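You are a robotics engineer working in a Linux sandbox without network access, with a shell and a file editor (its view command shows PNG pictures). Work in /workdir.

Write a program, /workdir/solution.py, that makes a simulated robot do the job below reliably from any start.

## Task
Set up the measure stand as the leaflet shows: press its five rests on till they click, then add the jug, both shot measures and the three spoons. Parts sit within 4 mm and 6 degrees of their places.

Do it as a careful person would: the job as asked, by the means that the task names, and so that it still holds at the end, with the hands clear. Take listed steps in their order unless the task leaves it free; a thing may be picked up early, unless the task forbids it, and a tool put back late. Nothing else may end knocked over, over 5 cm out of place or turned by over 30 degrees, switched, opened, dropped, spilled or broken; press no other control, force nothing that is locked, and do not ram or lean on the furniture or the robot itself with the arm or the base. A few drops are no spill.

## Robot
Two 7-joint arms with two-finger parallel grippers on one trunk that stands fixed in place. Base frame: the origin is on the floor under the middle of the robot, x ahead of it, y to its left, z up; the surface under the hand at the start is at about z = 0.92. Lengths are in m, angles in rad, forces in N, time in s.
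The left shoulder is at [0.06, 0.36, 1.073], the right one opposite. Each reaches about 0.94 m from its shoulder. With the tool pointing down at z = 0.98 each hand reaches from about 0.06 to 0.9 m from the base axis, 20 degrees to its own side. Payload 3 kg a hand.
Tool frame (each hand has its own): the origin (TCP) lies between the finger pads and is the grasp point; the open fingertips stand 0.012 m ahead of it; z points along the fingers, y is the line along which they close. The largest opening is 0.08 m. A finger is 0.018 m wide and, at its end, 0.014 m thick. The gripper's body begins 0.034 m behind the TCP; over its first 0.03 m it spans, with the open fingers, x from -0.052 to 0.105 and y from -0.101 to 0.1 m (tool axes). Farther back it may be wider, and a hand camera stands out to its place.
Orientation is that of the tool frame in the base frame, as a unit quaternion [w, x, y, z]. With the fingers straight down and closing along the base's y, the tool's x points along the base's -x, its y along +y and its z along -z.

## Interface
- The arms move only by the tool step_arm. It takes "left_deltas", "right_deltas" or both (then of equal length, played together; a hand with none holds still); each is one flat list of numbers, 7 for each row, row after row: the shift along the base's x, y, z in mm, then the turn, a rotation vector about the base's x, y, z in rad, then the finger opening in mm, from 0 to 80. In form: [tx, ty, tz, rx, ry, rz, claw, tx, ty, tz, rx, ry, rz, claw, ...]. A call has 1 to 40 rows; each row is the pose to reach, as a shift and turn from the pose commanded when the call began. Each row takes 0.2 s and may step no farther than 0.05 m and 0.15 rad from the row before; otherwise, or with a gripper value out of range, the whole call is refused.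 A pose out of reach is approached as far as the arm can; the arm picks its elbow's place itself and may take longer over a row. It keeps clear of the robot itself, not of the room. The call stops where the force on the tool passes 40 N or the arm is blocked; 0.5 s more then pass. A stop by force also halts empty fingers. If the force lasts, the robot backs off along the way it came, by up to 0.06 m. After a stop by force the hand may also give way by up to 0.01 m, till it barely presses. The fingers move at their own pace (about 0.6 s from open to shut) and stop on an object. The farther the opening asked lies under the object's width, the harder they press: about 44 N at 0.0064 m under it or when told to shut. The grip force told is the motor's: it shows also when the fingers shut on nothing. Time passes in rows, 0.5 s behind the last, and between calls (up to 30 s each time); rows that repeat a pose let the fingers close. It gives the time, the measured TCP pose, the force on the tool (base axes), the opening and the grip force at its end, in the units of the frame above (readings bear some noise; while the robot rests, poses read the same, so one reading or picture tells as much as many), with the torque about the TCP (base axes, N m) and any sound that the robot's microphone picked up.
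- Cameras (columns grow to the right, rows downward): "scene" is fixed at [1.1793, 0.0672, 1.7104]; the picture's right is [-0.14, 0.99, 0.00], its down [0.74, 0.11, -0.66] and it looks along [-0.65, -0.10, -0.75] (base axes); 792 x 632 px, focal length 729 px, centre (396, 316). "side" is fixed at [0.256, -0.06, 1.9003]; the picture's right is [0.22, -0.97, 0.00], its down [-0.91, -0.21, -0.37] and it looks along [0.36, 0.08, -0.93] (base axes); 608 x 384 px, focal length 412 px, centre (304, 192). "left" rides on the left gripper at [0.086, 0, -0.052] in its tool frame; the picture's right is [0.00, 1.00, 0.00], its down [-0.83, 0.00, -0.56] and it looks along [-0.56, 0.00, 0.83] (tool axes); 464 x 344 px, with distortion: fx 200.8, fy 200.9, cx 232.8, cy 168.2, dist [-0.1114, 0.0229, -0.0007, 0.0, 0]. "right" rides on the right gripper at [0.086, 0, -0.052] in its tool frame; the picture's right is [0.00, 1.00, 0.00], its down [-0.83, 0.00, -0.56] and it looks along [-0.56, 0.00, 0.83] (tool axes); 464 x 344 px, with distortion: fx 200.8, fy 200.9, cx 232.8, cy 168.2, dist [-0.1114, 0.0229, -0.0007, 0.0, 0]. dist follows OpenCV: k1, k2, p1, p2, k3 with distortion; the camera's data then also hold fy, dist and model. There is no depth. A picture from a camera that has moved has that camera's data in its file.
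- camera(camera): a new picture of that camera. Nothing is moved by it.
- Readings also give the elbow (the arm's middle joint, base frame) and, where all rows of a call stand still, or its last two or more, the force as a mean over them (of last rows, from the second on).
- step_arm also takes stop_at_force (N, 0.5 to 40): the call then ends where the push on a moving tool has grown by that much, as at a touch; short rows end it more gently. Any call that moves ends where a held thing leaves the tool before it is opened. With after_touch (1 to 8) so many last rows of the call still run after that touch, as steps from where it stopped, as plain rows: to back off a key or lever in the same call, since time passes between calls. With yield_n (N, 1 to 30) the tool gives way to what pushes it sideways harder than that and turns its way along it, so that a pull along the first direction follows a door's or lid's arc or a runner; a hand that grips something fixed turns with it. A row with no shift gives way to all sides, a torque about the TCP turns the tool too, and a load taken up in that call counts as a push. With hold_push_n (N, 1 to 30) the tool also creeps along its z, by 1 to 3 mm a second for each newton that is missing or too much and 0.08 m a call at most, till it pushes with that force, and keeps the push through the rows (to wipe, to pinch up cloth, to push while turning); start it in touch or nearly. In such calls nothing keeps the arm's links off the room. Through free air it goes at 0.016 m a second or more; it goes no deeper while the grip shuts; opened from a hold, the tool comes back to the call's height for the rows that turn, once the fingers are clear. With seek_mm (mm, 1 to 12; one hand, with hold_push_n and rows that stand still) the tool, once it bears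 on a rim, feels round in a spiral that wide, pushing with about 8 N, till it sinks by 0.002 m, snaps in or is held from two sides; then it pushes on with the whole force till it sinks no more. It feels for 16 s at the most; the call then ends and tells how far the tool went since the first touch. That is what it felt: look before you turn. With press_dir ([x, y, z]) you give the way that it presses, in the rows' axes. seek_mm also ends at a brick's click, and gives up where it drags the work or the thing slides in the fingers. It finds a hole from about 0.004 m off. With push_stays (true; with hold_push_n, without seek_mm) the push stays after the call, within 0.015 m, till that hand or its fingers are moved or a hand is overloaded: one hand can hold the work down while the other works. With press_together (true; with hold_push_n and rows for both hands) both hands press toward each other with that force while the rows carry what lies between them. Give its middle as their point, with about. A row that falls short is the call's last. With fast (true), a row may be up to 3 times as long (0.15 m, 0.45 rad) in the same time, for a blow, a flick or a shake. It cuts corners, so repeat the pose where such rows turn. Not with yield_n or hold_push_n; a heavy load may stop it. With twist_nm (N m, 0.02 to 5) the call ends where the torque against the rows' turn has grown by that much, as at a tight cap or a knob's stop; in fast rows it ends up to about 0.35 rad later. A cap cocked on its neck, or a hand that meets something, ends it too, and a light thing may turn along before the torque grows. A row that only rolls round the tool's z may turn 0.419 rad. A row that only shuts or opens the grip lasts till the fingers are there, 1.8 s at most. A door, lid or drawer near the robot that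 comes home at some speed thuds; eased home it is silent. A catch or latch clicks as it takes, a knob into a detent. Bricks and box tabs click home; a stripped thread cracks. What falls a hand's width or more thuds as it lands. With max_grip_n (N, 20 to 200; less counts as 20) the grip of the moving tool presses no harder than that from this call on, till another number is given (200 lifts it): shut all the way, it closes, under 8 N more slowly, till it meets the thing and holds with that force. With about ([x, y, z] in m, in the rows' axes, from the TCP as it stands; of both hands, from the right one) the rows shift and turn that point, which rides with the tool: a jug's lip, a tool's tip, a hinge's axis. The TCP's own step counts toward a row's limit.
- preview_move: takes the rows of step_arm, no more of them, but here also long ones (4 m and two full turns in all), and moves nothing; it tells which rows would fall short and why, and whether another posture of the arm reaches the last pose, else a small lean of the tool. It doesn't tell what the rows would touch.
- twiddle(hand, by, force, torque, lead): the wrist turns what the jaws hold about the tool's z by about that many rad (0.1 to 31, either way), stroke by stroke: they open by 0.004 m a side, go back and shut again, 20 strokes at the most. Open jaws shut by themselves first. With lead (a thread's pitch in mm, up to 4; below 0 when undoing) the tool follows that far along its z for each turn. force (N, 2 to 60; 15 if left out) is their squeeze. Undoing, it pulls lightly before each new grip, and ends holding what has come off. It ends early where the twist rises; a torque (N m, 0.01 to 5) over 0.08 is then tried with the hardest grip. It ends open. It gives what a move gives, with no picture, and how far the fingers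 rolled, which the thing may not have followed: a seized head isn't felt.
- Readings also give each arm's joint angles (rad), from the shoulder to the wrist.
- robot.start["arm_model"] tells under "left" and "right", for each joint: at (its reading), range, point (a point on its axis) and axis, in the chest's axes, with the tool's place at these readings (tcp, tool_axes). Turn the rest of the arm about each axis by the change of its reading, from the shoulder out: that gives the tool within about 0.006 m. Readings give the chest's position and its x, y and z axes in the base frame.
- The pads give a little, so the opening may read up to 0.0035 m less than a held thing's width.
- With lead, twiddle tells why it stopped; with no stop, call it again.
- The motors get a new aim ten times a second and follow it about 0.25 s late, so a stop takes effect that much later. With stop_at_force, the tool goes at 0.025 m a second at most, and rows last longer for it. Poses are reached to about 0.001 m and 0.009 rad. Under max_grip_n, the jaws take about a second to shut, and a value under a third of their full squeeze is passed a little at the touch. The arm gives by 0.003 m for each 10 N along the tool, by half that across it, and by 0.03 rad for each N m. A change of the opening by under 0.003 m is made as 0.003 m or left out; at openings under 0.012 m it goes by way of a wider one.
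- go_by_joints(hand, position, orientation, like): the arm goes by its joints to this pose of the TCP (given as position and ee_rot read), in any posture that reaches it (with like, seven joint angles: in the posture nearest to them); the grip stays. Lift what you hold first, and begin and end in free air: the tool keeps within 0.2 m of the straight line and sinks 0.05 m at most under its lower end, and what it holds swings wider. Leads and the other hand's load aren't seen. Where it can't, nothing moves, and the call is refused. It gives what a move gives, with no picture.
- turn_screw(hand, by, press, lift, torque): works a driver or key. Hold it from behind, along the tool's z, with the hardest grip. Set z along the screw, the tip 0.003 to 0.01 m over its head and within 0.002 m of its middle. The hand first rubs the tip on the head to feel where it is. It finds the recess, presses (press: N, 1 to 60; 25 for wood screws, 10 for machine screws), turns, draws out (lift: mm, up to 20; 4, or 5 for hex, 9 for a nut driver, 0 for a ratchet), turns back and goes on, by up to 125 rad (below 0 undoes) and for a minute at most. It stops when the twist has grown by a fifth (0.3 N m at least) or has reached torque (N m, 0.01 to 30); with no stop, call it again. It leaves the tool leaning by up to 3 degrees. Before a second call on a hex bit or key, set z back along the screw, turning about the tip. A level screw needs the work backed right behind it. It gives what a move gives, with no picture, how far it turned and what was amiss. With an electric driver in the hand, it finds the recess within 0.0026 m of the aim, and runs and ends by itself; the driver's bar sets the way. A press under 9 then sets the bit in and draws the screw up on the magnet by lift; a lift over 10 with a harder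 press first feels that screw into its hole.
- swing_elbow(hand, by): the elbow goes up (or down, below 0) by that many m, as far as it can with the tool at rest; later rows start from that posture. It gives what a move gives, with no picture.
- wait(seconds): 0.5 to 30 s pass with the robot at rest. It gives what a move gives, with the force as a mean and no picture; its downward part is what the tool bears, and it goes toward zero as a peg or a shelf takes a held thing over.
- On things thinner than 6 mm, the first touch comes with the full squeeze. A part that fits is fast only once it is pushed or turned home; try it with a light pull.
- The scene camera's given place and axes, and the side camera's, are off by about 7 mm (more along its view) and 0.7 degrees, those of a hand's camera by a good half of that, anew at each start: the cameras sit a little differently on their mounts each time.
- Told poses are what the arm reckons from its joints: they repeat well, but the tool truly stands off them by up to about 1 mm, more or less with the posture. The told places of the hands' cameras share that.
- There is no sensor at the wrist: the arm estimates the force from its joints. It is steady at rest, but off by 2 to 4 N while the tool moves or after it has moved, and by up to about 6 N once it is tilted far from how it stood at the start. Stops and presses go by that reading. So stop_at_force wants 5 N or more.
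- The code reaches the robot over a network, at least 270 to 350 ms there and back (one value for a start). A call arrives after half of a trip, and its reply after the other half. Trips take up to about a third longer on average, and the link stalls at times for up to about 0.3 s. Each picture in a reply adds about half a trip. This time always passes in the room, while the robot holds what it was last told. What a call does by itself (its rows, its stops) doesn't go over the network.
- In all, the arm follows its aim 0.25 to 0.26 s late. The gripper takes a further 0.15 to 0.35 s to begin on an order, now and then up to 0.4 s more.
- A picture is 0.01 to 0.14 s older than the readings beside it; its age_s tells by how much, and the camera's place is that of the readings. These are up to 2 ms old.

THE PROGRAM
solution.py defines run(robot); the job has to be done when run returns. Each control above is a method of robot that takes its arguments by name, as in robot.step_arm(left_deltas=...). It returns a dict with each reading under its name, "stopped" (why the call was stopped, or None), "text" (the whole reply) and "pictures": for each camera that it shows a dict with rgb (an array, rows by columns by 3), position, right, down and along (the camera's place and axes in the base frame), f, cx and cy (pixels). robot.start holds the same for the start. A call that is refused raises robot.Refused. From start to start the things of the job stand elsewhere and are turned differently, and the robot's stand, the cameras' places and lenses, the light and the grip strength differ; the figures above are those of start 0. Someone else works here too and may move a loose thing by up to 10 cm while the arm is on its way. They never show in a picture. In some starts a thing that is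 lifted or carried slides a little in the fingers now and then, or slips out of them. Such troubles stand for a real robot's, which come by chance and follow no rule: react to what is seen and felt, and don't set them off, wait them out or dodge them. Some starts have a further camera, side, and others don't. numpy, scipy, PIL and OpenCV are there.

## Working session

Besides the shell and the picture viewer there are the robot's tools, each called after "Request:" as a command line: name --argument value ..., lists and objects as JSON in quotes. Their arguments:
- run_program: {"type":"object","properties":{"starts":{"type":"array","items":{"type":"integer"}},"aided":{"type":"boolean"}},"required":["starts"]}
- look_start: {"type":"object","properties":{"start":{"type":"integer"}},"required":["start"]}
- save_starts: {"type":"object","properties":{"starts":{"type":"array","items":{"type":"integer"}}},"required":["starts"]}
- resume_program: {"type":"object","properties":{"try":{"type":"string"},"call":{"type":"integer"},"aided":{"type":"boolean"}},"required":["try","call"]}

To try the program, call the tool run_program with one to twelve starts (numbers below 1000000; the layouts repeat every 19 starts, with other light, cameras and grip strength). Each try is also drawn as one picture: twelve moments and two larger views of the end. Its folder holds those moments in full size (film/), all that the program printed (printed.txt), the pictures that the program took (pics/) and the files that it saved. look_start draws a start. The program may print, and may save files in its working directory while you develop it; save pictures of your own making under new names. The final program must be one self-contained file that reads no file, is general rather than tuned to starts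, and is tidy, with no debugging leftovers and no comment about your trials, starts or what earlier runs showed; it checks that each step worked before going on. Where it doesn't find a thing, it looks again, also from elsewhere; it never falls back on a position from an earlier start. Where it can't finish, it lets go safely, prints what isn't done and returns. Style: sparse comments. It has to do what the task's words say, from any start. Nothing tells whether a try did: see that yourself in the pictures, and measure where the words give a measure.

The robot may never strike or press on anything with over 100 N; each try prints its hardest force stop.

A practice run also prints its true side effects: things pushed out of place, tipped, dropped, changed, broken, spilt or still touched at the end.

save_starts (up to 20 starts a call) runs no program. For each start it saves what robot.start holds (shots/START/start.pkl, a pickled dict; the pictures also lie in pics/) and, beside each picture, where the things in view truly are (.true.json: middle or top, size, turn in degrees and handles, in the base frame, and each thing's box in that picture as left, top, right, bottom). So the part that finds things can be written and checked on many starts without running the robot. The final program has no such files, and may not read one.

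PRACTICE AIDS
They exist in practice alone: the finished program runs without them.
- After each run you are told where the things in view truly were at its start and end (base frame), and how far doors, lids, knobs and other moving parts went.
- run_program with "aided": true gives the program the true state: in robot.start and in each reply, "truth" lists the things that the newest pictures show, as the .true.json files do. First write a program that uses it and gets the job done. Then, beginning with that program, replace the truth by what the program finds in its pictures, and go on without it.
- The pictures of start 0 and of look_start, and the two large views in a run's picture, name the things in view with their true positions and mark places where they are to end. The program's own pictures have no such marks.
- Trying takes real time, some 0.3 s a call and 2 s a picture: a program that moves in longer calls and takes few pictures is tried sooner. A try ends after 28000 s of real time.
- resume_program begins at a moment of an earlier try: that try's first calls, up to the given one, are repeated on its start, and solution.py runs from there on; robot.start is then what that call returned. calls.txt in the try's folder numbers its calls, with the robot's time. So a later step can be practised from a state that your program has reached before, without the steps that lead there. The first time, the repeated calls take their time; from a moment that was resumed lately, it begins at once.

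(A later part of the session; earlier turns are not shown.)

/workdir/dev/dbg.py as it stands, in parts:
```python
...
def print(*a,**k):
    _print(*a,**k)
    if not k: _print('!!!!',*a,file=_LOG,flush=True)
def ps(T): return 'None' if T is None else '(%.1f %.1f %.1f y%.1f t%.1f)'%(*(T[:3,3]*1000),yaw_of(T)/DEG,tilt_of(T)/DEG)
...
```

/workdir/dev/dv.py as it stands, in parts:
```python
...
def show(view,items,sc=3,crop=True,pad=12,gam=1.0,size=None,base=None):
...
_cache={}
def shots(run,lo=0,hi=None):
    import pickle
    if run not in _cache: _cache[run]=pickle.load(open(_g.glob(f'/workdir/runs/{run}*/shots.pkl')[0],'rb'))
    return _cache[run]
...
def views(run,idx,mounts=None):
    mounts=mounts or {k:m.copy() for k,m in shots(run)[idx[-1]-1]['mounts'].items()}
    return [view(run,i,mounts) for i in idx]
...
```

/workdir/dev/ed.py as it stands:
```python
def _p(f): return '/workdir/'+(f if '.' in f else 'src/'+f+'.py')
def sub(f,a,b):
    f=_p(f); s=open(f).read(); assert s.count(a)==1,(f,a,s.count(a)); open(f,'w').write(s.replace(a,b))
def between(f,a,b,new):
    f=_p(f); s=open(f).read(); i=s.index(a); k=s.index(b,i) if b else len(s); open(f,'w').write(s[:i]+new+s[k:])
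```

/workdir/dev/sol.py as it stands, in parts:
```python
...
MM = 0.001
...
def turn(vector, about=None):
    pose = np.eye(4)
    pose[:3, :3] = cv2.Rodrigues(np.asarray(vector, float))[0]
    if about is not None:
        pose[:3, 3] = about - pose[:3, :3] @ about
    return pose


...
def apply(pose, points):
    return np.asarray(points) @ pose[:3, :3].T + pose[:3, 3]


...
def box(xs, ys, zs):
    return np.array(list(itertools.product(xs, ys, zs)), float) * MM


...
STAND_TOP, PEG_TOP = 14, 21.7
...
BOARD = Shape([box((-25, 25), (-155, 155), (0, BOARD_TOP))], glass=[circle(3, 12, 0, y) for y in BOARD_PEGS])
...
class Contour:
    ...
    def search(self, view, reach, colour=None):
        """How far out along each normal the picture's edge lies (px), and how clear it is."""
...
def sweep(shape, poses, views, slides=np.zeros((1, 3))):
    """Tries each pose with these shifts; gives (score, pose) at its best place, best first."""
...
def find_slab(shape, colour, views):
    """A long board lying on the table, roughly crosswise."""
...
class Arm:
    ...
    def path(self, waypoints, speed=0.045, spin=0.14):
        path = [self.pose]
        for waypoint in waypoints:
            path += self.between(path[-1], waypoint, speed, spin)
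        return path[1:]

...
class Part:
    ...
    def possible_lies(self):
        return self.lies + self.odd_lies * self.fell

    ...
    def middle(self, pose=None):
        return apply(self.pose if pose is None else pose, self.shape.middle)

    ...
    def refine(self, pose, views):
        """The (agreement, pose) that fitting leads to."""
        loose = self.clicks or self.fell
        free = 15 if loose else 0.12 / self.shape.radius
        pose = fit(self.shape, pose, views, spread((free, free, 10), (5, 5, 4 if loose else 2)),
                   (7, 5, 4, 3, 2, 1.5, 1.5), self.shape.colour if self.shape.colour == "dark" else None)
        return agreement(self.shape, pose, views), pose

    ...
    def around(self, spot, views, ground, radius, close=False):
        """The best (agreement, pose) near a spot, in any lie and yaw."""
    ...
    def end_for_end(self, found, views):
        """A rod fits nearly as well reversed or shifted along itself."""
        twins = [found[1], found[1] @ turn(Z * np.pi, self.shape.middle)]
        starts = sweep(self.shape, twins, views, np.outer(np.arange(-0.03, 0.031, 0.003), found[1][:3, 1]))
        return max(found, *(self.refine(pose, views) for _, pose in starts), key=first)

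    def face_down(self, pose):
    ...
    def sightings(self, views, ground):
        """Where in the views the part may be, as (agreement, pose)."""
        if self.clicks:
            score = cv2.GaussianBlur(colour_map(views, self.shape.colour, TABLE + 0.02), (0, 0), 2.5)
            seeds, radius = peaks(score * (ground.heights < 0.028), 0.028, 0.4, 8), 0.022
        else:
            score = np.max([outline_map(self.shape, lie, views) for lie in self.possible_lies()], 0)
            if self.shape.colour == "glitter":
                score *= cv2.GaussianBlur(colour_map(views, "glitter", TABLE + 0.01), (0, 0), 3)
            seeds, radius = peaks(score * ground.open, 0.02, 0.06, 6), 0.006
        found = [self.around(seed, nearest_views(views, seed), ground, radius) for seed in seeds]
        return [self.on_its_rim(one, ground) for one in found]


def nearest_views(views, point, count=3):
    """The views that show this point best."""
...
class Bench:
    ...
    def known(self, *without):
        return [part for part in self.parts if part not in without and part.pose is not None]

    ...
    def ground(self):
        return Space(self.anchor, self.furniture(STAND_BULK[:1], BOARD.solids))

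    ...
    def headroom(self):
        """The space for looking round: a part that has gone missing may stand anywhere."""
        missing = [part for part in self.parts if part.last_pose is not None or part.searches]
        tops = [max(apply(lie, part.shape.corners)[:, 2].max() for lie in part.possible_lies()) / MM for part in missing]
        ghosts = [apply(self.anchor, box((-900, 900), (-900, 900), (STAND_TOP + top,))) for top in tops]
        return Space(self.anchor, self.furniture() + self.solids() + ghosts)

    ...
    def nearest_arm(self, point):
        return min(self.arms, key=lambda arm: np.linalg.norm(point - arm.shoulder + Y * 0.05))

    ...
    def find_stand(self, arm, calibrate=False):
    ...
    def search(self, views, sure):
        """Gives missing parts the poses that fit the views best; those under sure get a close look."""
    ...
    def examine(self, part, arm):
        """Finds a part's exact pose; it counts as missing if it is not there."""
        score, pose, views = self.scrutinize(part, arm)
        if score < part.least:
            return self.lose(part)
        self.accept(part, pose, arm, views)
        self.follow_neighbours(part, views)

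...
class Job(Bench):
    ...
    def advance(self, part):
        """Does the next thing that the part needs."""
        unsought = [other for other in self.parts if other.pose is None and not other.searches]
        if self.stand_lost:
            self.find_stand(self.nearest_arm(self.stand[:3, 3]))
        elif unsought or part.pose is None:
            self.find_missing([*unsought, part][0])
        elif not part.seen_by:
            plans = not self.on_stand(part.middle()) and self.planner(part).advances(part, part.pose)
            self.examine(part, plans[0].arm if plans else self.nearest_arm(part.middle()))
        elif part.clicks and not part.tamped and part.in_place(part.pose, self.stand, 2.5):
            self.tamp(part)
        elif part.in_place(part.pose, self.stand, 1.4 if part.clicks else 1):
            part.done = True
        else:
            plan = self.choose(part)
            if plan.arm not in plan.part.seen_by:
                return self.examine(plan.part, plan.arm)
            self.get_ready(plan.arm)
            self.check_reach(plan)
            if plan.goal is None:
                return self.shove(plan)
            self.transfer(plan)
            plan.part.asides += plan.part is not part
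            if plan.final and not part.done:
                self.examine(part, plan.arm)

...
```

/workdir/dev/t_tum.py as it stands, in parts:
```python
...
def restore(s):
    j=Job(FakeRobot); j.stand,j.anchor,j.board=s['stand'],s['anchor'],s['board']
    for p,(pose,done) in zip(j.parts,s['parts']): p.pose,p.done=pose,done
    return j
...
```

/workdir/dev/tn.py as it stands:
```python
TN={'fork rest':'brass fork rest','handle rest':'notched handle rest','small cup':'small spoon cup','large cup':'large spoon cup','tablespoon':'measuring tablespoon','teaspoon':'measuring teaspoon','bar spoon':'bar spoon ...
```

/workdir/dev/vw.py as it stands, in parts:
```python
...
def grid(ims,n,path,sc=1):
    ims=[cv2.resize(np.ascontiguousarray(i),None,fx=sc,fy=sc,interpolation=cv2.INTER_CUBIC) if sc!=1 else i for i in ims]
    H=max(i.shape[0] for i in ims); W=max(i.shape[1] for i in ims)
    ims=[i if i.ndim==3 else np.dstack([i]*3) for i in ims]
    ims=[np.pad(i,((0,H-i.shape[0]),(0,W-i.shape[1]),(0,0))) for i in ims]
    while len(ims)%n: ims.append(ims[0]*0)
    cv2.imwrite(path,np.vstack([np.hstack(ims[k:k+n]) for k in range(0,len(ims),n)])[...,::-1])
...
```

```bash
cd /workdir && cat src/d_find.py; sed -n 1,212p src/c_vision.py
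```

```text
# ---------------------------------------------------------------- searching

def peaks(score, apart, least, count):
    """The places on the table where a map is highest."""
    score, found = score.copy(), []
    while len(found) < count:
        _, top, _, (j, i) = cv2.minMaxLoc(score)
        if top < least:
            break
        found.append(np.array([*(AREA[0] + np.array([i, j]) * CELL), TABLE]))
        cv2.circle(score, (j, i), int(apart / CELL), -1, -1)
    return found


def colour_map(views, colour, height):
    layers = [view.from_above(view.tone(colour), height) for view in views]
    return sum(tone * weight for tone, weight in layers) / (sum(weight for _, weight in layers) + 0.2)


def outline_map(shape, lie, views):
    """Where a shape's rim, or else its outline from above, is found in the views."""
    if lie[2, 2] > 0.7:
        path = shape.wires[0][0]
        points, tangents = (path[1:] + path[:-1]) / 2, np.diff(path, axis=0)
    else:
        points, tangents, _ = shape.edges(inv(shift(0, 0, 1) @ DOWN) @ lie, 3 * MM)
    points, tangents = apply(lie, points), tangents @ lie[:3, :3].T
    layers = [view.from_above(view.rgb, TABLE + np.median(points[:, 2])) for view in views]
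    field = sum(edge_field(rgb) * weight[..., None] for rgb, weight in layers)
    field /= (sum(weight for _, weight in layers) + 0.3)[..., None]
    radii, doubled = np.hypot(points[:, 0], points[:, 1]), np.exp(-2j * np.arctan2(tangents[:, 1], tangents[:, 0]))
    # Each direction counts alike, or any long straight edge would match.
    doubled /= (np.abs(doubled - doubled[:, None]) < 0.5).sum(1)
    doubled /= np.abs(doubled).sum()
    half, best = int(radii.max() / CELL) + 2, np.zeros(GRID, np.float32)
    for yaw in np.arange(0, 2 * np.pi, 0.003 / np.clip(np.ptp(radii), 0.0001, 0.02)):
        cells = np.round(apply(turn(Z * yaw), points)[:, :2] / CELL).astype(int) + half
        kernel = np.zeros((2 * half + 1, 2 * half + 1), complex)
        np.add.at(kernel, tuple(cells.T), doubled * np.exp(-2j * yaw))
        match = cv2.filter2D(field[..., 0], -1, kernel.real) + cv2.filter2D(field[..., 1], -1, kernel.imag)
        best = np.maximum(best, match)
    return best


def sweep(shape, poses, views, slides=np.zeros((1, 3))):
    """Tries each pose with these shifts; gives (score, pose) at its best place, best first."""
    ranked = []
    for pose in poses:
        total, count = np.zeros(len(slides)), np.full(len(slides), 10.0)
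        for view in views:
            contour = Contour(shape, pose, view, 4.0, masked=False)
            if shape.colour:
                contour.keep(contour.signs != 0)
            if len(contour.uv) < 4:
                continue
            seen = contour.seen.astype(np.float32) + (slides @ view.pose[:3, :3]).astype(np.float32)[:, None]
            uv = FOCAL * seen[..., :2] / np.maximum(seen[..., 2:], 0.005) + MIDDLE.astype(np.float32)
            field = cv2.remap(view.slope(shape.colour), uv, None, cv2.INTER_NEAREST)
            nx, ny = contour.normal.T.astype(np.float32)
            if shape.colour:
                value = np.clip(-(field[..., 0] * nx + field[..., 1] * ny) * contour.signs, -1, 0.8)
            else:
                value = field[..., 0] * (nx * nx - ny * ny) + field[..., 1] * (2 * nx * ny)
            total += value.sum(1)
            count += (field[..., 2].sum(1) + len(nx)) / 2
        best = np.argmax(total / count)
        ranked.append((total[best] / count[best], shift(slides[best]) @ pose))
    return sorted(ranked, key=first, reverse=True)


def agreement(shape, pose, views):
    """The share of a shape's edges that the pictures show, less where its colour is missing."""
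    found = count = 0
    for view in views:
        contour = Contour(shape, pose, view)
        if shape.colour:
            contour.keep(contour.signs != 0)
        if len(contour.uv) < 4:
            continue
        gap, strength = contour.search(view, 1.5)
        value = ramp(strength, 0.25, 0.55) * np.exp(-(gap / 1.2) ** 2)
        if shape.colour == "glitter":
            value *= pick(view.tone("glitter"), contour.uv)
        if shape.colour in ("black", "brass"):
            inside = view.cover([apply(pose, s) for s in shape.solids]) & view.clear
            beside = pick(view.tone(shape.colour), contour.uv + 2.5 * contour.normal)
            value *= (1 - 0.6 * beside) * ramp(view.tone(shape.colour)[inside].sum() / (inside.sum() + 1), 0.2, 0.65)
        found, count = found + value.sum(), count + len(value)
    return found / (count + 10)


def find_slab(shape, colour, views):
    """A long board lying on the table, roughly crosswise."""
    size = np.ptp(shape.solids[0], axis=0)
    score = cv2.blur(colour_map(views, colour, TABLE + 0.01), (int(size[1] / CELL), int(size[0] / CELL)))
    outline, best = Shape(shape.solids, colour=colour), (0, None)
    for seed in peaks(score, 0.08, 0.25, 2):
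        poses = [shift(seed) @ turn(Z * yaw * DEG) for yaw in range(-40, 41, 2)]
        best = max(best, sweep(outline, poses, views, disc(0.04, 0.004))[0], key=first)
    if best[0] < 0.2:
        return None
    slack = spread((0.05, 0.05, 3), (8, 8, 0.2))
    pose = fit(outline, best[1], views, slack, (8, 6, 4), colour)
    pose = sweep(outline, [pose @ shift(Y * along) for along in np.arange(-0.06, 0.06, 0.003)], views)[0][1]
    return fit(outline, pose, views, slack, (6, 4, 3), colour)


def fit_stand(rough, views, calibrate):
    """Finds the stand in one hand's views; with calibrate also how that hand's camera sits on its mount."""
    mounts, hand = views[0].mounts, views[0].hand
    guesses = [rough, *(find_slab(STAND, "walnut", [view]) for view in views[1:])]
    prior = nudge(rough, np.median([offset(rough, guess) for guess in guesses if guess is not None], 0))
    prior[2, 3] = TABLE
    slab, slack, found = Shape(STAND.solids), spread((0.05, 0.05, 3), (10, 10, 0.7)), []
    stages = ((slab, "walnut", (16, 12, 8, 6, 4)), (slab, "dark", (8, 6, 4)), (STAND, "dark", (6, 5, 4, 3, 2, 2)))
    for mount in [shift(Z * depth * MM) for depth in (0, -8, 8)] if calibrate else [mounts[hand]]:
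        mounts[hand], stand = mount, prior
        for shape, colour, reaches in stages:
            stand = fit(shape, stand, views, slack, reaches, colour, calibrate, prior)
        found.append((agreement(STAND, stand, views), stand, mounts[hand]))
    _, stand, mounts[hand] = max(found, key=first)
    stand = fit(STAND, stand, views, slack, (4, 3, 3, 2, 2, 2, 1.5, 1.5), "dark", calibrate, prior)
    return agreement(STAND, stand, views), stand
# ---------------------------------------------------------------- pictures

FOCAL, MIDDLE, SIZE = 200.0, np.array([260.0, 182.0]), (520, 364)
TABLE = 0.92
AREA, CELL, GRID = np.array([[0.15, -0.75], [1.05, 0.85]]), 2 * MM, (450, 800)


class View:
    """A hand camera's picture, undistorted and white-balanced."""

    def __init__(self, picture, hand, tool, gap, mounts):
        self.hand, self.tool, self.gap, self.mounts = hand, tool, gap, mounts
        axes = np.c_[picture["right"], picture["down"], picture["along"]]
        self.told = shift(picture["position"])
        self.told[:3, :3] = Rotation.from_matrix(axes).as_matrix()
        lens = np.array([[picture["f"], 0, picture["cx"]],
                         [0, picture.get("fy", picture["f"]), picture["cy"]], [0, 0, 1]])
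        ideal = np.array([[FOCAL, 0, MIDDLE[0]], [0, FOCAL, MIDDLE[1]], [0, 0, 1]])
        u, v = cv2.initUndistortRectifyMap(lens, np.array(picture.get("dist", [0.0] * 5), float),
                                           None, ideal, SIZE, cv2.CV_32F)
        rgb = np.ascontiguousarray(picture["rgb"], np.float32)
        rgb = cv2.remap(rgb, u, v, cv2.INTER_CUBIC, borderMode=cv2.BORDER_REPLICATE)
        rows, columns = picture["rgb"].shape[:2]
        self.framed = (u > 2) & (u < columns - 3) & (v > 2) & (v < rows - 3)
        self.framed[[0, -1]] = self.framed[:, [0, -1]] = False
        self.framed[int(MIDDLE[1] + 0.72 * FOCAL):] = False
        self.clear = self.framed & ~grow(self.cover([apply(tool, solid) for solid in finger_solids(gap)]), 3)
        self.rgb, self.cache = np.clip(rgb, 0, 255) / self._white(rgb), {}

    def without(self, solids, outlines=(), colour=None):
        """The view less what these solids cover, the edges of these (shape, pose) pairs and what has this colour."""
        lines = grow(self.tone(colour) > 0.5, 1) if colour else np.zeros(SIZE[::-1], bool)
        for shape, pose in outlines:
            u, v = np.round(Contour(shape, pose, self, 1.0).uv).astype(int).T
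            lines[v, u] = True
        view = copy.copy(self)
        view.cache = {}
        view.clear = self.clear & ~grow(self.cover(solids), 2) & ~grow(lines, 1)
        return view

    def _white(self, rgb):
        pixels = rgb[::3, ::3][self.clear[::3, ::3]]
        pale = pixels[pixels.min(1) >= np.percentile(pixels.min(1), 70)]
        return np.maximum(np.median(pale, 0), 30).astype(np.float32)

    @property
    def pose(self):
        return self.told @ self.mounts[self.hand]

    def project(self, points):
        seen = apply(inv(self.pose), points)
        return FOCAL * seen[..., :2] / np.maximum(seen[..., 2:], 0.005) + MIDDLE

    def cover(self, solids):
        mask = np.zeros(SIZE[::-1], np.uint8)
        for solid in solids:
            if apply(inv(self.pose), solid)[:, 2].min() > 0.005:
                hull = cv2.convexHull(np.clip(self.project(solid), -4000, 4000).astype(np.float32))
                cv2.fillConvexPoly(mask, np.round(hull * 8).astype(np.int32), 1, shift=3)
        return mask > 0

    def from_above(self, image, height):
        """An image laid out on a level plane, and how much it counts there."""
        camera = inv(self.pose)
        lens = np.array([[FOCAL, 0, MIDDLE[0]], [0, FOCAL, MIDDLE[1]], [0, 0, 1]])
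        plane = lens @ np.c_[camera[:3, 1] * CELL, camera[:3, 0] * CELL, apply(camera, [*AREA[0], height])]
        rays = np.dstack([*np.meshgrid(*(np.arange(n) for n in SIZE)), np.ones(SIZE[::-1])]) @ np.linalg.inv(lens).T
        weight = (ramp(-unit(rays) @ self.pose[2, :3], 0.5, 0.75) * self.clear).astype(np.float32)
        return [cv2.warpPerspective(a, plane, GRID[::-1], flags=cv2.INTER_LINEAR | cv2.WARP_INVERSE_MAP)
                for a in (image, weight)]

    def tone(self, colour):
        """How well each pixel has this colour, from 0 to 1."""
        if colour not in self.cache:
            r, g, b = cv2.GaussianBlur(self.rgb, (0, 0), 0.7).transpose(2, 0, 1)
            self.cache[colour] = COLOURS[colour](r, g, b).astype(np.float32)
        return self.cache[colour]

    def slope(self, colour):
        """A tone's gradient (with no colour, the edges of any kind) and whether the pixel is clear."""
        if ("slope", colour) not in self.cache:
            if colour:
                field = np.dstack(gradient(self.tone(colour), 1.2)) * 3.5
            else:
                field = edge_field(self.rgb)
            self.cache["slope", colour] = np.dstack([field * self.clear[..., None], self.clear]).astype(np.float32)
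        return self.cache["slope", colour]


def grow(mask, pixels):
    return cv2.dilate(mask.astype(np.uint8), np.ones((2 * pixels + 1, 2 * pixels + 1), np.uint8)) > 0


def gradient(image, blur):
    image = cv2.GaussianBlur(image, (0, 0), blur)
    return [cv2.Sobel(image, -1, *d, scale=0.125) for d in ((1, 0), (0, 1))]


def edge_field(rgb):
    """Edges of either sign, as vectors of twice their normal's angle."""
    gx, gy = gradient(rgb, 0.6)
    mean = np.full((1, 3), 1 / 3, np.float32)
    along, across = cv2.transform(gx * gx - gy * gy, mean), cv2.transform(2 * gx * gy, mean)
    field = np.dstack([along, across]) / (cv2.magnitude(along, across) + 0.025 ** 2)[..., None]
    return cv2.GaussianBlur(field, (0, 0), 0.7)


def ramp(value, zero, one):
    return np.clip((value - zero) / (one - zero), 0, 1)


COLOURS = {
    "dark": lambda r, g, b: 3 * (1 - r),
    "black": lambda r, g, b: ramp(g, 0.55, 0.38) * ramp((r + 0.05) / (b + 0.05), 1.33, 1.16),
    "brass": lambda r, g, b: ramp((g - b) / (r + 0.05), 0.255, 0.34) * ramp(r - b, 0.1, 0.2),
    "glitter": lambda r, g, b: ramp(np.sqrt(np.abs(cv2.cornerMinEigenVal(np.ascontiguousarray(g), 3))), 0.004, 0.02),
    "walnut": lambda r, g, b: ramp((r + 0.02) / (g + 0.02), 1.12, 1.25) * ramp(g, 0.65, 0.5),
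    "beech": lambda r, g, b: ramp((r + 0.02) / (b + 0.02), 1.3, 1.5) * ramp(g, 0.35, 0.5),
}


def pick(image, uv):
    """The pixels nearest to these places."""
    u = np.clip((uv[..., 0] + 0.5).astype(np.int32), 0, SIZE[0] - 1)
    v = np.clip((uv[..., 1] + 0.5).astype(np.int32), 0, SIZE[1] - 1)
    return image[v, u]


def sample(image, uv):
    uv = uv.astype(np.float32)
    return cv2.remap(image, uv[..., 0], uv[..., 1], cv2.INTER_LINEAR)


class Contour:
    """Where a shape's edges should be in a view: points, pixels and outward normals."""

    def __init__(self, shape, pose, view, spacing=3.0, masked=True):
        camera = view.pose
        relative = inv(camera) @ pose
        points, tangents, signs = shape.edges(relative, spacing / FOCAL)
        seen, tangents = apply(relative, points), tangents @ relative[:3, :3].T
        depth = np.maximum(seen[:, 2:], 0.005)
        flat = seen[:, :2] / depth
        along = unit(tangents[:, :2] - flat * tangents[:, 2:])
        normal = np.c_[along[:, 1], -along[:, 0]]
        uv = FOCAL * flat + MIDDLE
        keep = pick(view.clear if masked else view.framed, uv) & (seen[:, 2] > 0.02)
        self.uv, self.normal, self.signs, self.seen, self.points = uv, normal, signs, seen, apply(camera, seen)
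        self.pull_seen = FOCAL * np.c_[normal, -(normal * flat).sum(1)] / depth
        self.pull = self.pull_seen @ camera[:3, :3].T
        self.keep(keep)

    def keep(self, which):
        for name, values in list(vars(self).items()):
            setattr(self, name, values[which])

    def search(self, view, reach, colour=None):
        """How far out along each normal the picture's edge lies (px), and how clear it is."""
        steps = np.arange(-reach - 1.5, reach + 1.6, 0.5)
        line = self.uv[:, None] + steps[:, None] * self.normal[:, None]
        side = self.normal[:, None, ::-1] * [1, -1]
        image = view.tone(colour) if colour else view.rgb
        profile = sum(sample(image, line + k * side) for k in (-1, 0, 1)) / 3
        change = profile[:, :-2] - profile[:, 2:]
        edge = change * self.signs[:, None] * 0.3 if colour else np.sqrt((change ** 2).mean(2))
        edge = np.maximum(edge, 0) * pick(view.clear, line[:, 1:-1])
        before, peak, after = edge[:, :-2], edge[:, 1:-1], edge[:, 2:]
        strength = peak / (peak + 0.04) * (peak > before) * (peak >= after) * (peak > 0.012)
        best = np.argmax(strength * np.exp(-0.7 * (steps[2:-2] / reach) ** 2), 1)
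        at = np.arange(len(best)), best
        bend = np.minimum(before[at] - 2 * peak[at] + after[at], -1e-6)
        return steps[2:-2][best] + np.clip(0.25 * (before[at] - after[at]) / bend, -0.3, 0.3), strength[at]


def spread(turns, shifts):
    return np.r_[np.broadcast_to(turns, 3) * DEG, np.broadcast_to(shifts, 3) * MM]


def fit(shape, pose, views, slack, reaches=(4, 3, 2, 2, 1.5), colour=None, calibrate=False, prior=None, axes=np.eye(3)):
    """Moves a pose till the shape's edges lie on the pictures' edges.

    slack is how far it may stray from the prior, in these axes; with calibrate the cameras' mounts are fitted too.
    """
    prior = pose if prior is None else prior
    hands = sorted({v.hand for v in views}) if calibrate else []
    stiffness = np.diag(np.r_[slack, np.tile(spread(0.5, (4, 4, 8)), len(hands))] ** -2.0)
    both = np.kron(np.eye(2), axes)
    stiffness[:6, :6] = both @ stiffness[:6, :6] @ both.T
    for reach in reaches:
        strayed = np.concatenate([offset(prior, pose)] + [offset(np.eye(4), views[0].mounts[h]) for h in hands])
        normal, pull = stiffness.copy(), -stiffness @ strayed
        for view in views:
            contour = Contour(shape, pose, view)
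            if len(contour.uv) < 4:
                continue
            gap, strength = contour.search(view, reach, colour)
            weight = strength ** 2 / (1 + (gap / (0.45 * reach)) ** 2) ** 2
            rows = np.zeros((len(gap), len(stiffness)))
            rows[:, :6] = np.c_[np.cross(contour.points - pose[:3, 3], contour.pull), contour.pull]
            if calibrate:
                at = 6 + 6 * hands.index(view.hand)
                rows[:, at:at + 6] = -np.c_[np.cross(contour.seen, contour.pull_seen), contour.pull_seen]
            normal += (rows.T * weight) @ rows
            pull += (rows.T * weight) @ gap
        step = np.linalg.solve(normal, pull)
        pose = nudge(pose, step[:6])
        for i, hand in enumerate(hands):
            mounts = views[0].mounts
            mounts[hand] = mounts[hand] @ nudge(np.eye(4), step[6 + 6 * i:12 + 6 * i])
    return pose
```

```bash
cd /workdir && export OMP_NUM_THREADS=1 && cat src/[a-z]_*.py > dev/sol.py && cat > /tmp/t2.py <<'E'
import sys; sys.path.insert(0,'/workdir/dev')
from t_tum import *
run='027_start149'
S=shots(run)
idx=list(range(13,27))
V=views(run,idx); j=restore(S[idx[-1]+2]); part=j.parts[7]
print('believed',part.middle().round(3))
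tr=[t for s in V for t in s.s['truth'] if t['name']==TN[part.name]][0]; print(tr)
part.pose=None
ims=[]
for sc,p in part.sightings(V,j.ground()):
    NV=nearest_views(V,part.middle(p),3)
    print('%.2f'%sc,ps(p),part.middle(p).round(3))
    twins=[p,p@turn(Z*np.pi,part.shape.middle)]
    t0=time.time()
    st=sweep(part.shape,twins,NV,np.outer(np.arange(-0.09,0.091,0.003),p[:3,1]))
    for s,q in st:
        s2,q2=part.refine(q,NV); print('    sweep %.2f refine %.2f'%(s,s2),ps(q2),part.middle(q2).round(3),'%.2fs'%(time.time()-t0))
    if len(ims)<6: ims+=[show(v,[(part.shape,p)],size=(440,400),pad=55) for v in NV]
grid(ims,3,'/workdir/v/a.png',1)
E
python3 /tmp/t2.py
```

```text
believed [0.58  0.059 0.931]
{'name': 'bar spoon', 'centre': [0.579, -0.002, 0.932], 'size': [0.274, 0.028, 0.026], 'yaw': -88.0, 'tilt': 0, 'foot_top_z': [0.918, 0.946]}
0.56 [579.7  -1.3 930.1] yaw 2.1 tilt 1.3 [ 0.58  -0.001  0.93 ]
    sweep 0.19 refine 0.61 [580.2  -1.  930.2] yaw 2.1 tilt 1.0 [ 0.58  -0.001  0.93 ] 0.03s
    sweep 0.17 refine 0.50 [578.8  37.  931.1] yaw -178.0 tilt 0.8 [0.579 0.037 0.931] 0.05s
0.21 [643.1 103.  942.6] yaw 51.3 tilt 1.6 [0.643 0.103 0.943]
    sweep 0.06 refine 0.20 [672.   80.4 941.1] yaw 51.2 tilt 1.3 [0.672 0.08  0.941] 0.03s
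    sweep 0.06 refine 0.20 [649.8  98.4 941.9] yaw -128.8 tilt 1.5 [0.65  0.098 0.942] 0.05s
0.15 [702.8 102.7 944.5] yaw -8.8 tilt 1.6 [0.703 0.103 0.944]
    sweep 0.05 refine 0.14 [702.8 102.1 944.1] yaw -8.9 tilt 1.8 [0.703 0.102 0.944] 0.03s
    sweep 0.04 refine 0.11 [708.1 138.5 946. ] yaw 171.3 tilt 1.4 [0.708 0.139 0.946] 0.06s
0.22 [653.8 358.2 929.3] yaw 18.0 tilt 1.3 [0.654 0.358 0.929]
    sweep 0.09 refine 0.22 [654.3 358.9 929.7] yaw 17.7 tilt 0.9 [0.654 0.359 0.93 ] 0.03s
    sweep 0.07 refine 0.20 [644.8 387.4 929.7] yaw -162.1 tilt 1.2 [0.645 0.387 0.93 ] 0.05s
0.57 [579.5  58.8 931.3] yaw -178.6 tilt 0.2 [0.58  0.059 0.931]
    sweep 0.19 refine 0.73 [ 5.810e+02 -7.000e-01  9.297e+02] yaw 1.9 tilt 0.6 [ 0.581 -0.001  0.93 ] 0.03s
    sweep 0.19 refine 0.59 [579.7  63.9 928.8] yaw -178.5 tilt 0.4 [0.58  0.064 0.929] 0.05s
0.41 [572.7 122.1 930.7] yaw -175.6 tilt 1.9 [0.573 0.122 0.931]
    sweep 0.17 refine 0.43 [576.8  77.6 932. ] yaw 4.0 tilt 1.7 [0.577 0.077 0.932] 0.03s
    sweep 0.16 refine 0.43 [574.7 109.  930.5] yaw -176.7 tilt 2.4 [0.575 0.109 0.931] 0.05s
```

View /workdir/v/a.png

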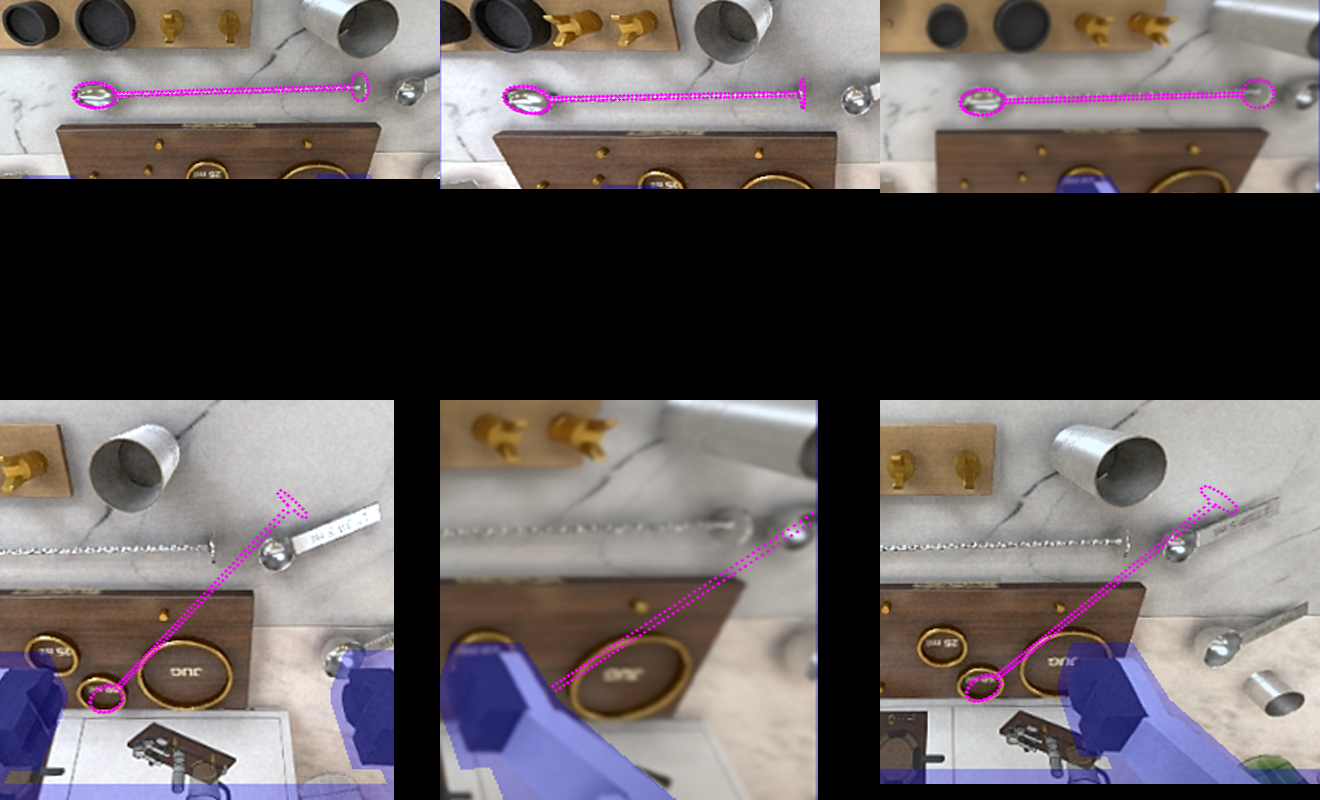

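```bash
cd /workdir && export OMP_NUM_THREADS=1 && cat > /tmp/e1.py <<'E'
import sys; sys.path.insert(0,'/workdir/dev')
from ed import *
sub('g_parts','''        starts = sweep(self.shape, twins, views, np.outer(np.arange(-0.03, 0.031, 0.003), found[1][:3, 1]))
        return max(found, *(self.refine(pose, views) for _, pose in starts), key=first)
''','''        starts = [start for slides in np.split(np.arange(-28, 29) * 0.003, 3)
                  for start in sweep(self.shape, twins, views, np.outer(slides, found[1][:3, 1]))]
        return max(found, *(self.refine(pose, views) for _, pose in starts), key=first)
''')
sub('g_parts','''        found = [self.around(seed, nearest_views(views, seed), ground, radius) for seed in seeds]
''','''        found = [self.around(seed, nearest_views(views, seed), ground, radius) for seed in seeds]
        if self.axis is Y:
            found = [self.end_for_end(one, nearest_views(views, self.middle(one[1]))) if one[0] > 0.35 else one
                     for one in found]
''')
sub('j_job','''        if self.stand_lost:
            self.find_stand(self.nearest_arm(self.stand[:3, 3]))
        elif unsought or part.pose is None:
''','''        unchecked = [other for other in self.known() if not other.seen_by and not other.done]
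        if self.stand_lost:
            self.find_stand(self.nearest_arm(self.stand[:3, 3]))
        elif part.pose is None and part.searches and unchecked:
            # A missing part may lie where another one is wrongly thought to be.
            self.examine(unchecked[0], self.nearest_arm(unchecked[0].middle()))
        elif unsought or part.pose is None:
''')
sub('i_bench','''        tops = [max(apply(lie, part.shape.corners)[:, 2].max() for lie in part.possible_lies()) / MM for part in missing]
        ghosts = [apply(self.anchor, box((-900, 900), (-900, 900), (STAND_TOP + top,))) for top in tops]
''','''        tops = [max(apply(lie, part.shape.corners)[:, 2].max() for lie in part.possible_lies()) for part in missing]
        ghosts = [apply(self.anchor, box((-900, 900), (-900, 900), (STAND_TOP + top / MM,))) for top in tops]
''')
E
python3 /tmp/e1.py && cat src/[a-z]_*.py > dev/sol.py && awk 'length>120{print FILENAME": "FNR}' src/*.py; python3 /tmp/t2.py | grep -v sweep; ls runs | tail -50; cat dev/dbg.py; cat dev/lab4.py
```

```text
believed [0.58  0.059 0.931]
{'name': 'bar spoon', 'centre': [0.579, -0.002, 0.932], 'size': [0.274, 0.028, 0.026], 'yaw': -88.0, 'tilt': 0, 'foot_top_z': [0.918, 0.946]}
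0.61 [580.2  -1.  930.2] yaw 2.1 tilt 1.0 [ 0.58  -0.001  0.93 ]
0.21 [643.1 103.  942.6] yaw 51.3 tilt 1.6 [0.643 0.103 0.943]
0.15 [702.8 102.7 944.5] yaw -8.8 tilt 1.6 [0.703 0.103 0.944]
0.22 [653.8 358.2 929.3] yaw 18.0 tilt 1.3 [0.654 0.358 0.929]
0.73 [ 5.810e+02 -7.000e-01  9.297e+02] yaw 1.9 tilt 0.6 [ 0.581 -0.001  0.93 ]
0.45 [575.7  91.2 930.8] yaw -176.8 tilt 2.4 [0.576 0.091 0.931]
022_start107
022_start108
022_start109
022_start110
022_start111
023_start103
024_start112
024_start113
024_start114
024_start115
024_start116
024_start117
024_start118
024_start119
024_start120
024_start121
024_start122
024_start123
025_start124
025_start125
025_start126
025_start127
025_start128
025_start129
025_start130
025_start131
025_start132
025_start133
026_start134
026_start135
026_start136
026_start137
026_start138
026_start139
026_start140
026_start141
026_start142
026_start143
026_start144
026_start145
027_start146
027_start147
027_start148
027_start149
027_start150
027_start151
027_start152
027_start153
027_start154
027_start155

import pickle as _pk, time as _time, functools as _ft, traceback as _tb
_CAP=2100; _SHOTS=[]; _J=[None]; _TAG=['']; _T0=_time.time()
_TN={'fork rest':'brass fork rest','handle rest':'notched handle rest','small cup':'small spoon cup','large cup':'large spoon cup','tablespoon':'measuring tablespoon','teaspoon':'measuring teaspoon','bar spoon':'bar spoon','single measure':'single shot measure','double measure':'double shot measure','jug':'measuring jug'}
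_LOG=open('log.txt','w')
def L(*a):
    print('%4.0f'%_J[0].rig.reply['time'],*a,file=_LOG,flush=True)
_print=print
def print(*a,**k):
    _print(*a,**k)
    if not k: _print('!!!!',*a,file=_LOG,flush=True)
def ps(T): return 'None' if T is None else '(%.1f %.1f %.1f y%.1f t%.1f)'%(*(T[:3,3]*1000),yaw_of(T)/DEG,tilt_of(T)/DEG)
def rel(T): return None if T is None else inv(_J[0].stand)@T
_cam=[None]
def _look(self,hand):
    arm=self.arms[hand]; r=self.robot.camera(camera=hand); picture=r['pictures'][hand]; _cam[0]=r.get('truth')
    v=View(picture,hand,arm.pose,arm.gap,self.mounts); v.idx=len(_SHOTS); J=_J[0]
    d=dict(picture); d['rgb']=cv2.imencode('.png',np.ascontiguousarray(d['rgb']))[1]
    _SHOTS.append(dict(d,hand=hand,tcp=v.tool[:3,3].copy(),R=v.tool[:3,:3].copy(),gap=v.gap,mounts={k:m.copy() for k,m in self.mounts.items()},tag=_TAG[0],truth=_cam[0],stand=J.stand,board=J.board,anchor=J.anchor,parts=[(p.pose,p.done) for p in J.parts]))
    return v
Rig.look=_look
def terr(part,pose=None):
    pose=part.pose if pose is None else pose
    if not _cam[0] or pose is None: return ''
    c=[t for t in _cam[0] if t['name']==_TN[part.name]]
    if not c: return 'notruth'
    t=min(c,key=lambda t:np.linalg.norm(part.middle(pose)-t['centre']))
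    return 'err%s ty%s tt%s'%(np.round((part.middle(pose)-t['centre'])*1000).astype(int).tolist(),t['yaw'],t['tilt'])
def _wrap(cls,name,before=None,after=None,tag=False):
    f=getattr(cls,name)
    @_ft.wraps(f)
    def g(self,*a,**k):
        old=_TAG[0]
        if tag: _TAG[0]=name+(':'+(a[0].part.name if hasattr(a[0],'part') else a[0].name) if a and (hasattr(a[0],'part') or hasattr(a[0],'name')) else '')
        c=before(self,*a,**k) if before else None
        try: r=f(self,*a,**k)
        finally: _TAG[0]=old
        if after: after(self,r,c,*a,**k)
        return r
    setattr(cls,name,g)
_ji=Job.__init__
def _jinit(self,robot): _ji(self,robot); _J[0]=self
Job.__init__=_jinit
def _call(self,r,c,name,**k):
    if r['time']>_CAP: raise RuntimeError('time cap')
    hand='left' if 'left_deltas' in k else 'right'; a=self.arms[hand]
    if r[hand+'_elbow'][2]<_EL[0]-0.01: _EL[0]=r[hand+'_elbow'][2]; L('  ELBOW',hand,r[hand+'_elbow'])
    if r.get('stopped') or r.get('heard') or 'hold_push_n' in k:
        L('    .',hand[0],{x:y for x,y in k.items() if 'deltas' not in x and x!='press_dir'},ps(rel(a.pose@DOWN)),'F',r[hand+'_force'],(r['stopped'] or '').split(': ',1)[-1][:70],r.get('heard') or '',[v for x,v in r.items() if 'went' in x] or '')
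_wrap(Rig,'call',None,_call)
_wrap(Bench,'find_stand',None,lambda s,r,c,arm,**k:L('stand',arm.hand,ps(s.stand),'%.2f'%_SC[-1][1],np.round(offset(np.eye(4),s.rig.mounts[arm.hand])*1000,1)),True)
_wrap(Bench,'take_stock',None,None,True)
_wrap(Bench,'find_missing',lambda s,w:L('MISSING',w.name,[p.name for p in s.parts if p.pose is None]),None,True)
_wrap(Bench,'search',None,lambda s,r,c,*a:L('search #%d'%len(_SHOTS),'board',ps(rel(s.board)),' '.join(p.name[:2]+'?'*(p.pose is None) for p in s.parts if not p.done)))
_SC=[]; _EL=[1.2]
_ag=agreement
def agreement(shape,pose,views):
    a=_ag(shape,pose,views); _SC.append((shape,a)); return a
def _best(shape): return max([a for s,a in _SC if s is shape] or [-1])
def _ast(s,p):
    if p.pose is None: return ''
    a=p.astray(p.pose,s.stand); return 'astray %.1f %.1f'%(a[0]*1000,a[1]/DEG) if a[0]<.03 else ''
def _exa(s,r,c,part,arm,**k):
    L('examine'+'?'*bool(k),part.name,arm.hand[0],'#%d'%len(_SHOTS),'%.2f'%_LAST[0][0],ps(rel(part.pose)),terr(part),_ast(s,part))
_wrap(Bench,'examine',lambda *a,**k:_SC.clear(),_exa,True)
_LAST=[None]
_wrap(Bench,'scrutinize',None,lambda s,r,c,*a:_LAST.__setitem__(0,r))
_wrap(Bench,'consider',lambda *a,**k:_SC.clear(),lambda s,r,c,p,pose,**k:L('examine?',p.name,'#%d'%len(_SHOTS),'%.2f'%_LAST[0][0],ps(rel(_LAST[0][1])),terr(p,_LAST[0][1]),'TAKEN' if p.pose is not None else 'h%d'%len(p.hunches)),True)
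_wrap(Bench,'lose',lambda s,p:L('LOSE',p.name,'%.2f'%_best(p.shape)))
_wrap(Bench,'follow_stand',lambda s,v:(s.stand,_SC.__len__()),lambda s,r,c,v:L('  stand #%d'%len(_SHOTS),r,'%.2f'%_SC[-1][1],ps(inv(c[0])@s.stand)))
def _pl(s,plan):
    g=plan.part.pose@plan.hold
    if plan.goal is None: L('DRAG' if plan.on_top else 'SHOVE',plan.part.name,plan.arm.hand[0],ps(rel(g@DOWN)),np.round((plan.outcome-plan.part.pose)[:2,3]*1000)); return
    L('FINAL' if plan.final else 'MOVE',plan.part.name,plan.arm.hand[0],'c%.1f'%plan.cost,ps(rel(g@DOWN)),'->',ps(rel(plan.goal@plan.hold@DOWN)),'w%.0f/%.0f'%(plan.width*1000,plan.opening*1000),'r%.0f'%(distance(plan.goal,plan.outcome)[1]/DEG))
_wrap(Job,'transfer',_pl,None,True); _wrap(Job,'shove',_pl,None,True)
_wrap(Job,'approach',None,None,True); _wrap(Job,'check_hold',None,None,True)
_wrap(Job,'put_aside',lambda s,p:L('ASIDE' if p.arm.loaded else 'FELL',p.part.name,ps(rel(p.arm.pose@inv(p.hold)))))
_wrap(Arm,'unwind',lambda a:L('UNWIND',a.hand,a.reading('joint angles').round(1)),lambda a,r,c:L('  ->',a.reading('joint angles').round(1)))
_wrap(Part,'tumbled',lambda *a:_time.process_time(),lambda p,r,c,g,v,sp,rad:L('  tumbled',p.name,'#%d'%len(_SHOTS),rad,'%.2f'%r[0],ps(rel(r[1])),terr(p,r[1]),'%.0fs'%(_time.process_time()-c)))
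_wrap(Bench,'recheck',None,lambda s,r,c,p,v,*a:p.done or L('  DOUBT',p.name,'%.2f'%_SC[-1][1],a))
_wrap(Part,'seems_gone',None,lambda p,r,c,v:L('  hover #%d'%len(_SHOTS),'GONE' if r else '','%.2f'%_SC[-1][1],terr(p)) if r or _SC[-1][1]<0.3 else None)
def _held(p,r,c,v):
    a=[x[1] for x in _SC[c:]]; e=terr(p)
    if r is not None or (e[:3]=='err' and max(map(abs,eval(e[3:e.index(']')+1])))>3): L('  held #%d'%len(_SHOTS),'gap %.1f'%(v.gap*1000),'%.2f/%.2f'%(a[0],max(a[1:])),e,'SLID t%.0f '%(tilt_of(r)/DEG)+terr(p,r) if r is not None else '')
_wrap(Part,'slid',lambda p,v:len(_SC),_held)
_sd=Job.set_down
def _setd(arm,seat):
    r=_sd(arm,seat)
    if r>0.004: L('  down',np.round((arm.pose-seat)[:3,3]*1000,1))
    return r
Job.set_down=staticmethod(_setd)
_wrap(Job,'press',None,lambda s,r,c,pl,seat:L('  pressed',np.round((pl.arm.pose-seat)[:3,3]*1000,1),pl.arm.reading('force')[2]))
def _insp(s,r,c):
    L('inspect #%d'%len(_SHOTS),' | '.join('%s %s %.2f'%(p.name[:3],'ok' if p.done else 'NO',_best(p.shape)) for p in s.parts if not p.clicks))
_wrap(Job,'inspect',lambda *a,**k:_SC.clear(),_insp,True)
_cf=Arm.can_follow
def _canf(self,w):
    r=_cf(self,w)
    if not r:
        try: L('  PREVIEW',self.hand,ps(rel(w[-1]@DOWN)),len(self.path(w,0.2,0.6)),[l for l in self.rig.robot.preview_move(**self.rows(self.path(w,0.2,0.6)))['text'].split('\n') if not l.startswith(('left_','right_','chest','time'))])
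        except Exception as e: L('  PREVIEW refused',e)
    return r
Arm.can_follow=_canf
_wrap(Part,'right_way_round',None,lambda p,r,c,f,*a:L('  SENSE',p.name,'#%d'%len(_SHOTS),'%.2f t%.0f -> %.2f t%.0f'%(f[0],tilt_of(f[1])/DEG,r[0],tilt_of(r[1])/DEG)))
_wrap(Job,'tamp',lambda s,p:L('TAMP',p.name),None,True)
_wrap(Job,'ease_in',lambda s,p,seat:L('  EASE'),lambda s,r,c,pl,seat:L('  eased',np.round((pl.arm.pose-seat)[:3,3]*1000,1)))
_wrap(Job,'choose',lambda s,p:_time.process_time(),lambda s,r,c,p:_time.process_time()-c>15 and L('  choose %.0fs'%(_time.process_time()-c)))
_run=run
def run(robot):
    try: _run(robot)
    except Exception: print(_tb.format_exc()[-900:])
    finally:
        L('end real %.0f cpu %.0f pics %d'%(_time.time()-_T0,_time.process_time(),len(_SHOTS))); _pk.dump(_SHOTS,open('shots.pkl','wb'))

_RNG=np.random.default_rng(int(_time.time()*1e6)%2**32); _CAP=2600; _ARM=[None]
_carry=Job.carry
def _carry2(self,plan):
    part=plan.part
    if _ARM[0] and plan.final and part.name=='jug':
        mode,_ARM[0]=_ARM[0],None
        arm=plan.arm; space,load=self.space(part),part.load(plan.hold,plan.width)
        way=arm.path(space.route(arm,arm.pose,space.above(plan.goal@plan.hold,0.012,load),load))
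        far=np.array([np.linalg.norm((w@inv(plan.hold)-plan.goal)[:2,3]) for w in way])
        k=int(np.argmin(np.abs(far-_RNG.uniform(0.05,0.2)))) if mode=='near' else int(_RNG.uniform(0.3,1)*len(way))
        k=max(k-1,1); n0=max(k-8,0)
        if n0: arm.send(way[:n0])
        poses=(way+[way[-1]]*4)[n0:k+4]; poses=arm.between(arm.pose,poses[0],.048,.145)[:-1]+poses
        rows=arm.rows(poses); flat=next(iter(rows.values()))
        for i in range(len(poses)-4,len(poses)): flat[7*i+6]=12.0
        L('DROP injected',mode); self.rig.call('step_arm',**rows); arm.opening=0.012; arm.set_fingers(0)
        if arm.empty: raise Trouble('it slipped out of the fingers')
        arm.loaded=True
    _carry(self,plan)
Job.carry=_carry2
def _finish(job):
    inspected=None
    for p in job.parts: p.steps=p.slides=0
    while True:
        part=next((p for p in job.parts if not p.done),None)
        if part is None and inspected==job.moves: return
        if part is None: inspected=job.moves; job.inspect(); continue
        part.steps+=1
        if part.searches>3 or part.steps>60: raise Trouble('gave up on '+part.name)
        try: job.advance(part)
        except Trouble as t: print(f"The {part.name}: {t}")
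        job.mind_pops()
        if part.done:
            for arm in job.arms: arm.shunned.clear()
            for o in job.parts: o.asides=0
def _away(job,lie):
    jug=job.parts[-1]
    for _ in range(6):
        spot=apply(job.stand,[_RNG.uniform(-.13,.03),_RNG.uniform(.33,.46),0]); y0=_RNG.uniform(0,6.3)
        goals=np.array([shift(spot)@turn(Z*(y0+a))@lie for a in np.arange(3)*.4])
        pl=job.planner(jug); plans=pl.best_goals(pl.picks(jug,jug.pose,True),lambda h:[(goals,goals,0)],70,False)
        for plan in plans[:1]:
            try:
                job.get_ready(plan.arm); job.check_reach(plan); job.transfer(plan); return True
            except Trouble as t:
                print('lab:',t)
                if jug.pose is None or not jug.done: return False
    return False
def run(robot):
    job=Job(robot); jug=job.parts[-1]
    try:
        _ARM[0]='near'; job.work(); print('job done at %.0f'%job.rig.reply['time'])
        for mode in ['topple','near','any','near','topple','near']:
            if job.rig.reply['time']>_CAP-350: break
            t0=job.rig.reply['time']; L('=== CYCLE',mode)
            if mode=='topple':
                if _away(job,jug.laid(turn(Y*_RNG.choice([-52,52])*DEG),jug.shape.middle)): jug.fell=True; job.lose(jug)
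            else:
                _away(job,np.eye(4)); _ARM[0]=mode
            jug.done=jug.done and jug.in_place(jug.pose,job.stand)
            _finish(job); print(mode,'recovered in %.0f'%(job.rig.reply['time']-t0))
        for arm in job.arms: job.park(arm)
    except Exception as e: print(repr(e),_tb.format_exc()[-500:] if 'time cap' not in str(e) else '')
    finally: L('end real %.0f cpu %.0f'%(_time.time()-_T0,_time.process_time())); _pk.dump(_SHOTS,open('shots.pkl','wb'))
```

```bash
cd /workdir && export OMP_NUM_THREADS=1 && nproc && cat > /tmp/t3.py <<'E'
import sys,glob,os; sys.path.insert(0,'/workdir/dev')
from t_tum import *
import dv
def one(run):
    try: S=shots(run)
    except Exception as e: return
    idx=[i+1 for i,s in enumerate(S[:60]) if s['tag']=='take_stock']
    if not idx or not S[idx[0]-1].get('truth'): dv._cache.clear(); return
    # only the survey views
    idx=[i for k,i in enumerate(idx) if i==idx[0]+k]
    V=views(run,idx); j=restore(S[idx[0]-1]); j.board=find_slab(BOARD,'beech',V)
    for p in j.parts: p.pose=None
    weak=[]
    j.consider=lambda part,pose,**k: weak.append(part.name)
    j.search(V,0.45)
    T=[t for v in V for t in v.s['truth']]
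    out=[]
    for p in j.parts:
        if p.pose is None: out.append(p.name+':None'); continue
        c=[np.linalg.norm((p.middle()-t['centre'])[:2]) for t in T if t['name']==TN[p.name]]
        if c and min(c)>0.006: out.append('%s:%.0f'%(p.name,min(c)*1000))
    dv._cache.clear()
    print(run,len(idx),out,weak,flush=True)
if __name__=='__main__':
    from multiprocessing import Pool
    R=sorted(os.path.basename(os.path.dirname(f)) for f in glob.glob('/workdir/runs/0[12]*/shots.pkl'))
    R=[r for r in R if r>='019']
    print(len(R))
    Pool(2).map(one,R,1)
E
timeout 570 python3 /tmp/t3.py
```

```text
1
66
019_start80 14 ['jug:6'] []
019_start81 14 ['handle rest:None', 'jug:7'] ['handle rest', 'handle rest']
019_start82 14 ['jug:6'] []
019_start83 14 ['jug:6'] []
019_start84 14 [] []
019_start85 14 ['jug:8'] []
019_start86 14 ['jug:7'] []
019_start87 14 ['jug:7'] []
019_start88 14 ['jug:7'] []
019_start89 14 ['jug:7'] []
021_start101 14 ['jug:7'] []
021_start100 14 ['jug:7'] []
021_start90 14 ['jug:7'] []
021_start91 14 ['jug:8'] []
021_start92 14 ['jug:8'] []
021_start93 14 ['jug:7'] []
021_start94 14 ['jug:7'] []
021_start95 14 ['jug:7'] []
021_start96 14 ['jug:7'] []
021_start97 14 ['jug:8'] []
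021_start98 14 ['jug:6'] []
021_start99 14 ['jug:7'] []
022_start102 14 ['teaspoon:294', 'jug:7'] []
022_start103 14 ['jug:7'] []
022_start105 14 ['jug:7'] []
022_start104 14 ['jug:9'] []
022_start106 14 ['jug:7'] []
022_start107 14 ['jug:8'] []
022_start108 14 [] []
022_start109 14 ['jug:7'] []
022_start110 14 ['jug:8'] []
022_start111 14 ['jug:6'] []
023_start103 14 ['large cup:None', 'tablespoon:158', 'jug:7'] []
025_start124 14 ['jug:6'] []
025_start125 14 ['jug:8'] []
025_start126 14 [] []
025_start127 14 ['jug:7'] []
025_start128 14 ['jug:7'] []
025_start129 14 ['jug:8'] []
025_start130 14 ['jug:8'] []
025_start131 14 ['jug:6'] []
025_start132 14 ['jug:7'] []
025_start133 14 [] []
027_start146 14 ['jug:8'] []
027_start147 14 ['jug:8'] []
027_start148 14 ['jug:7'] []
```

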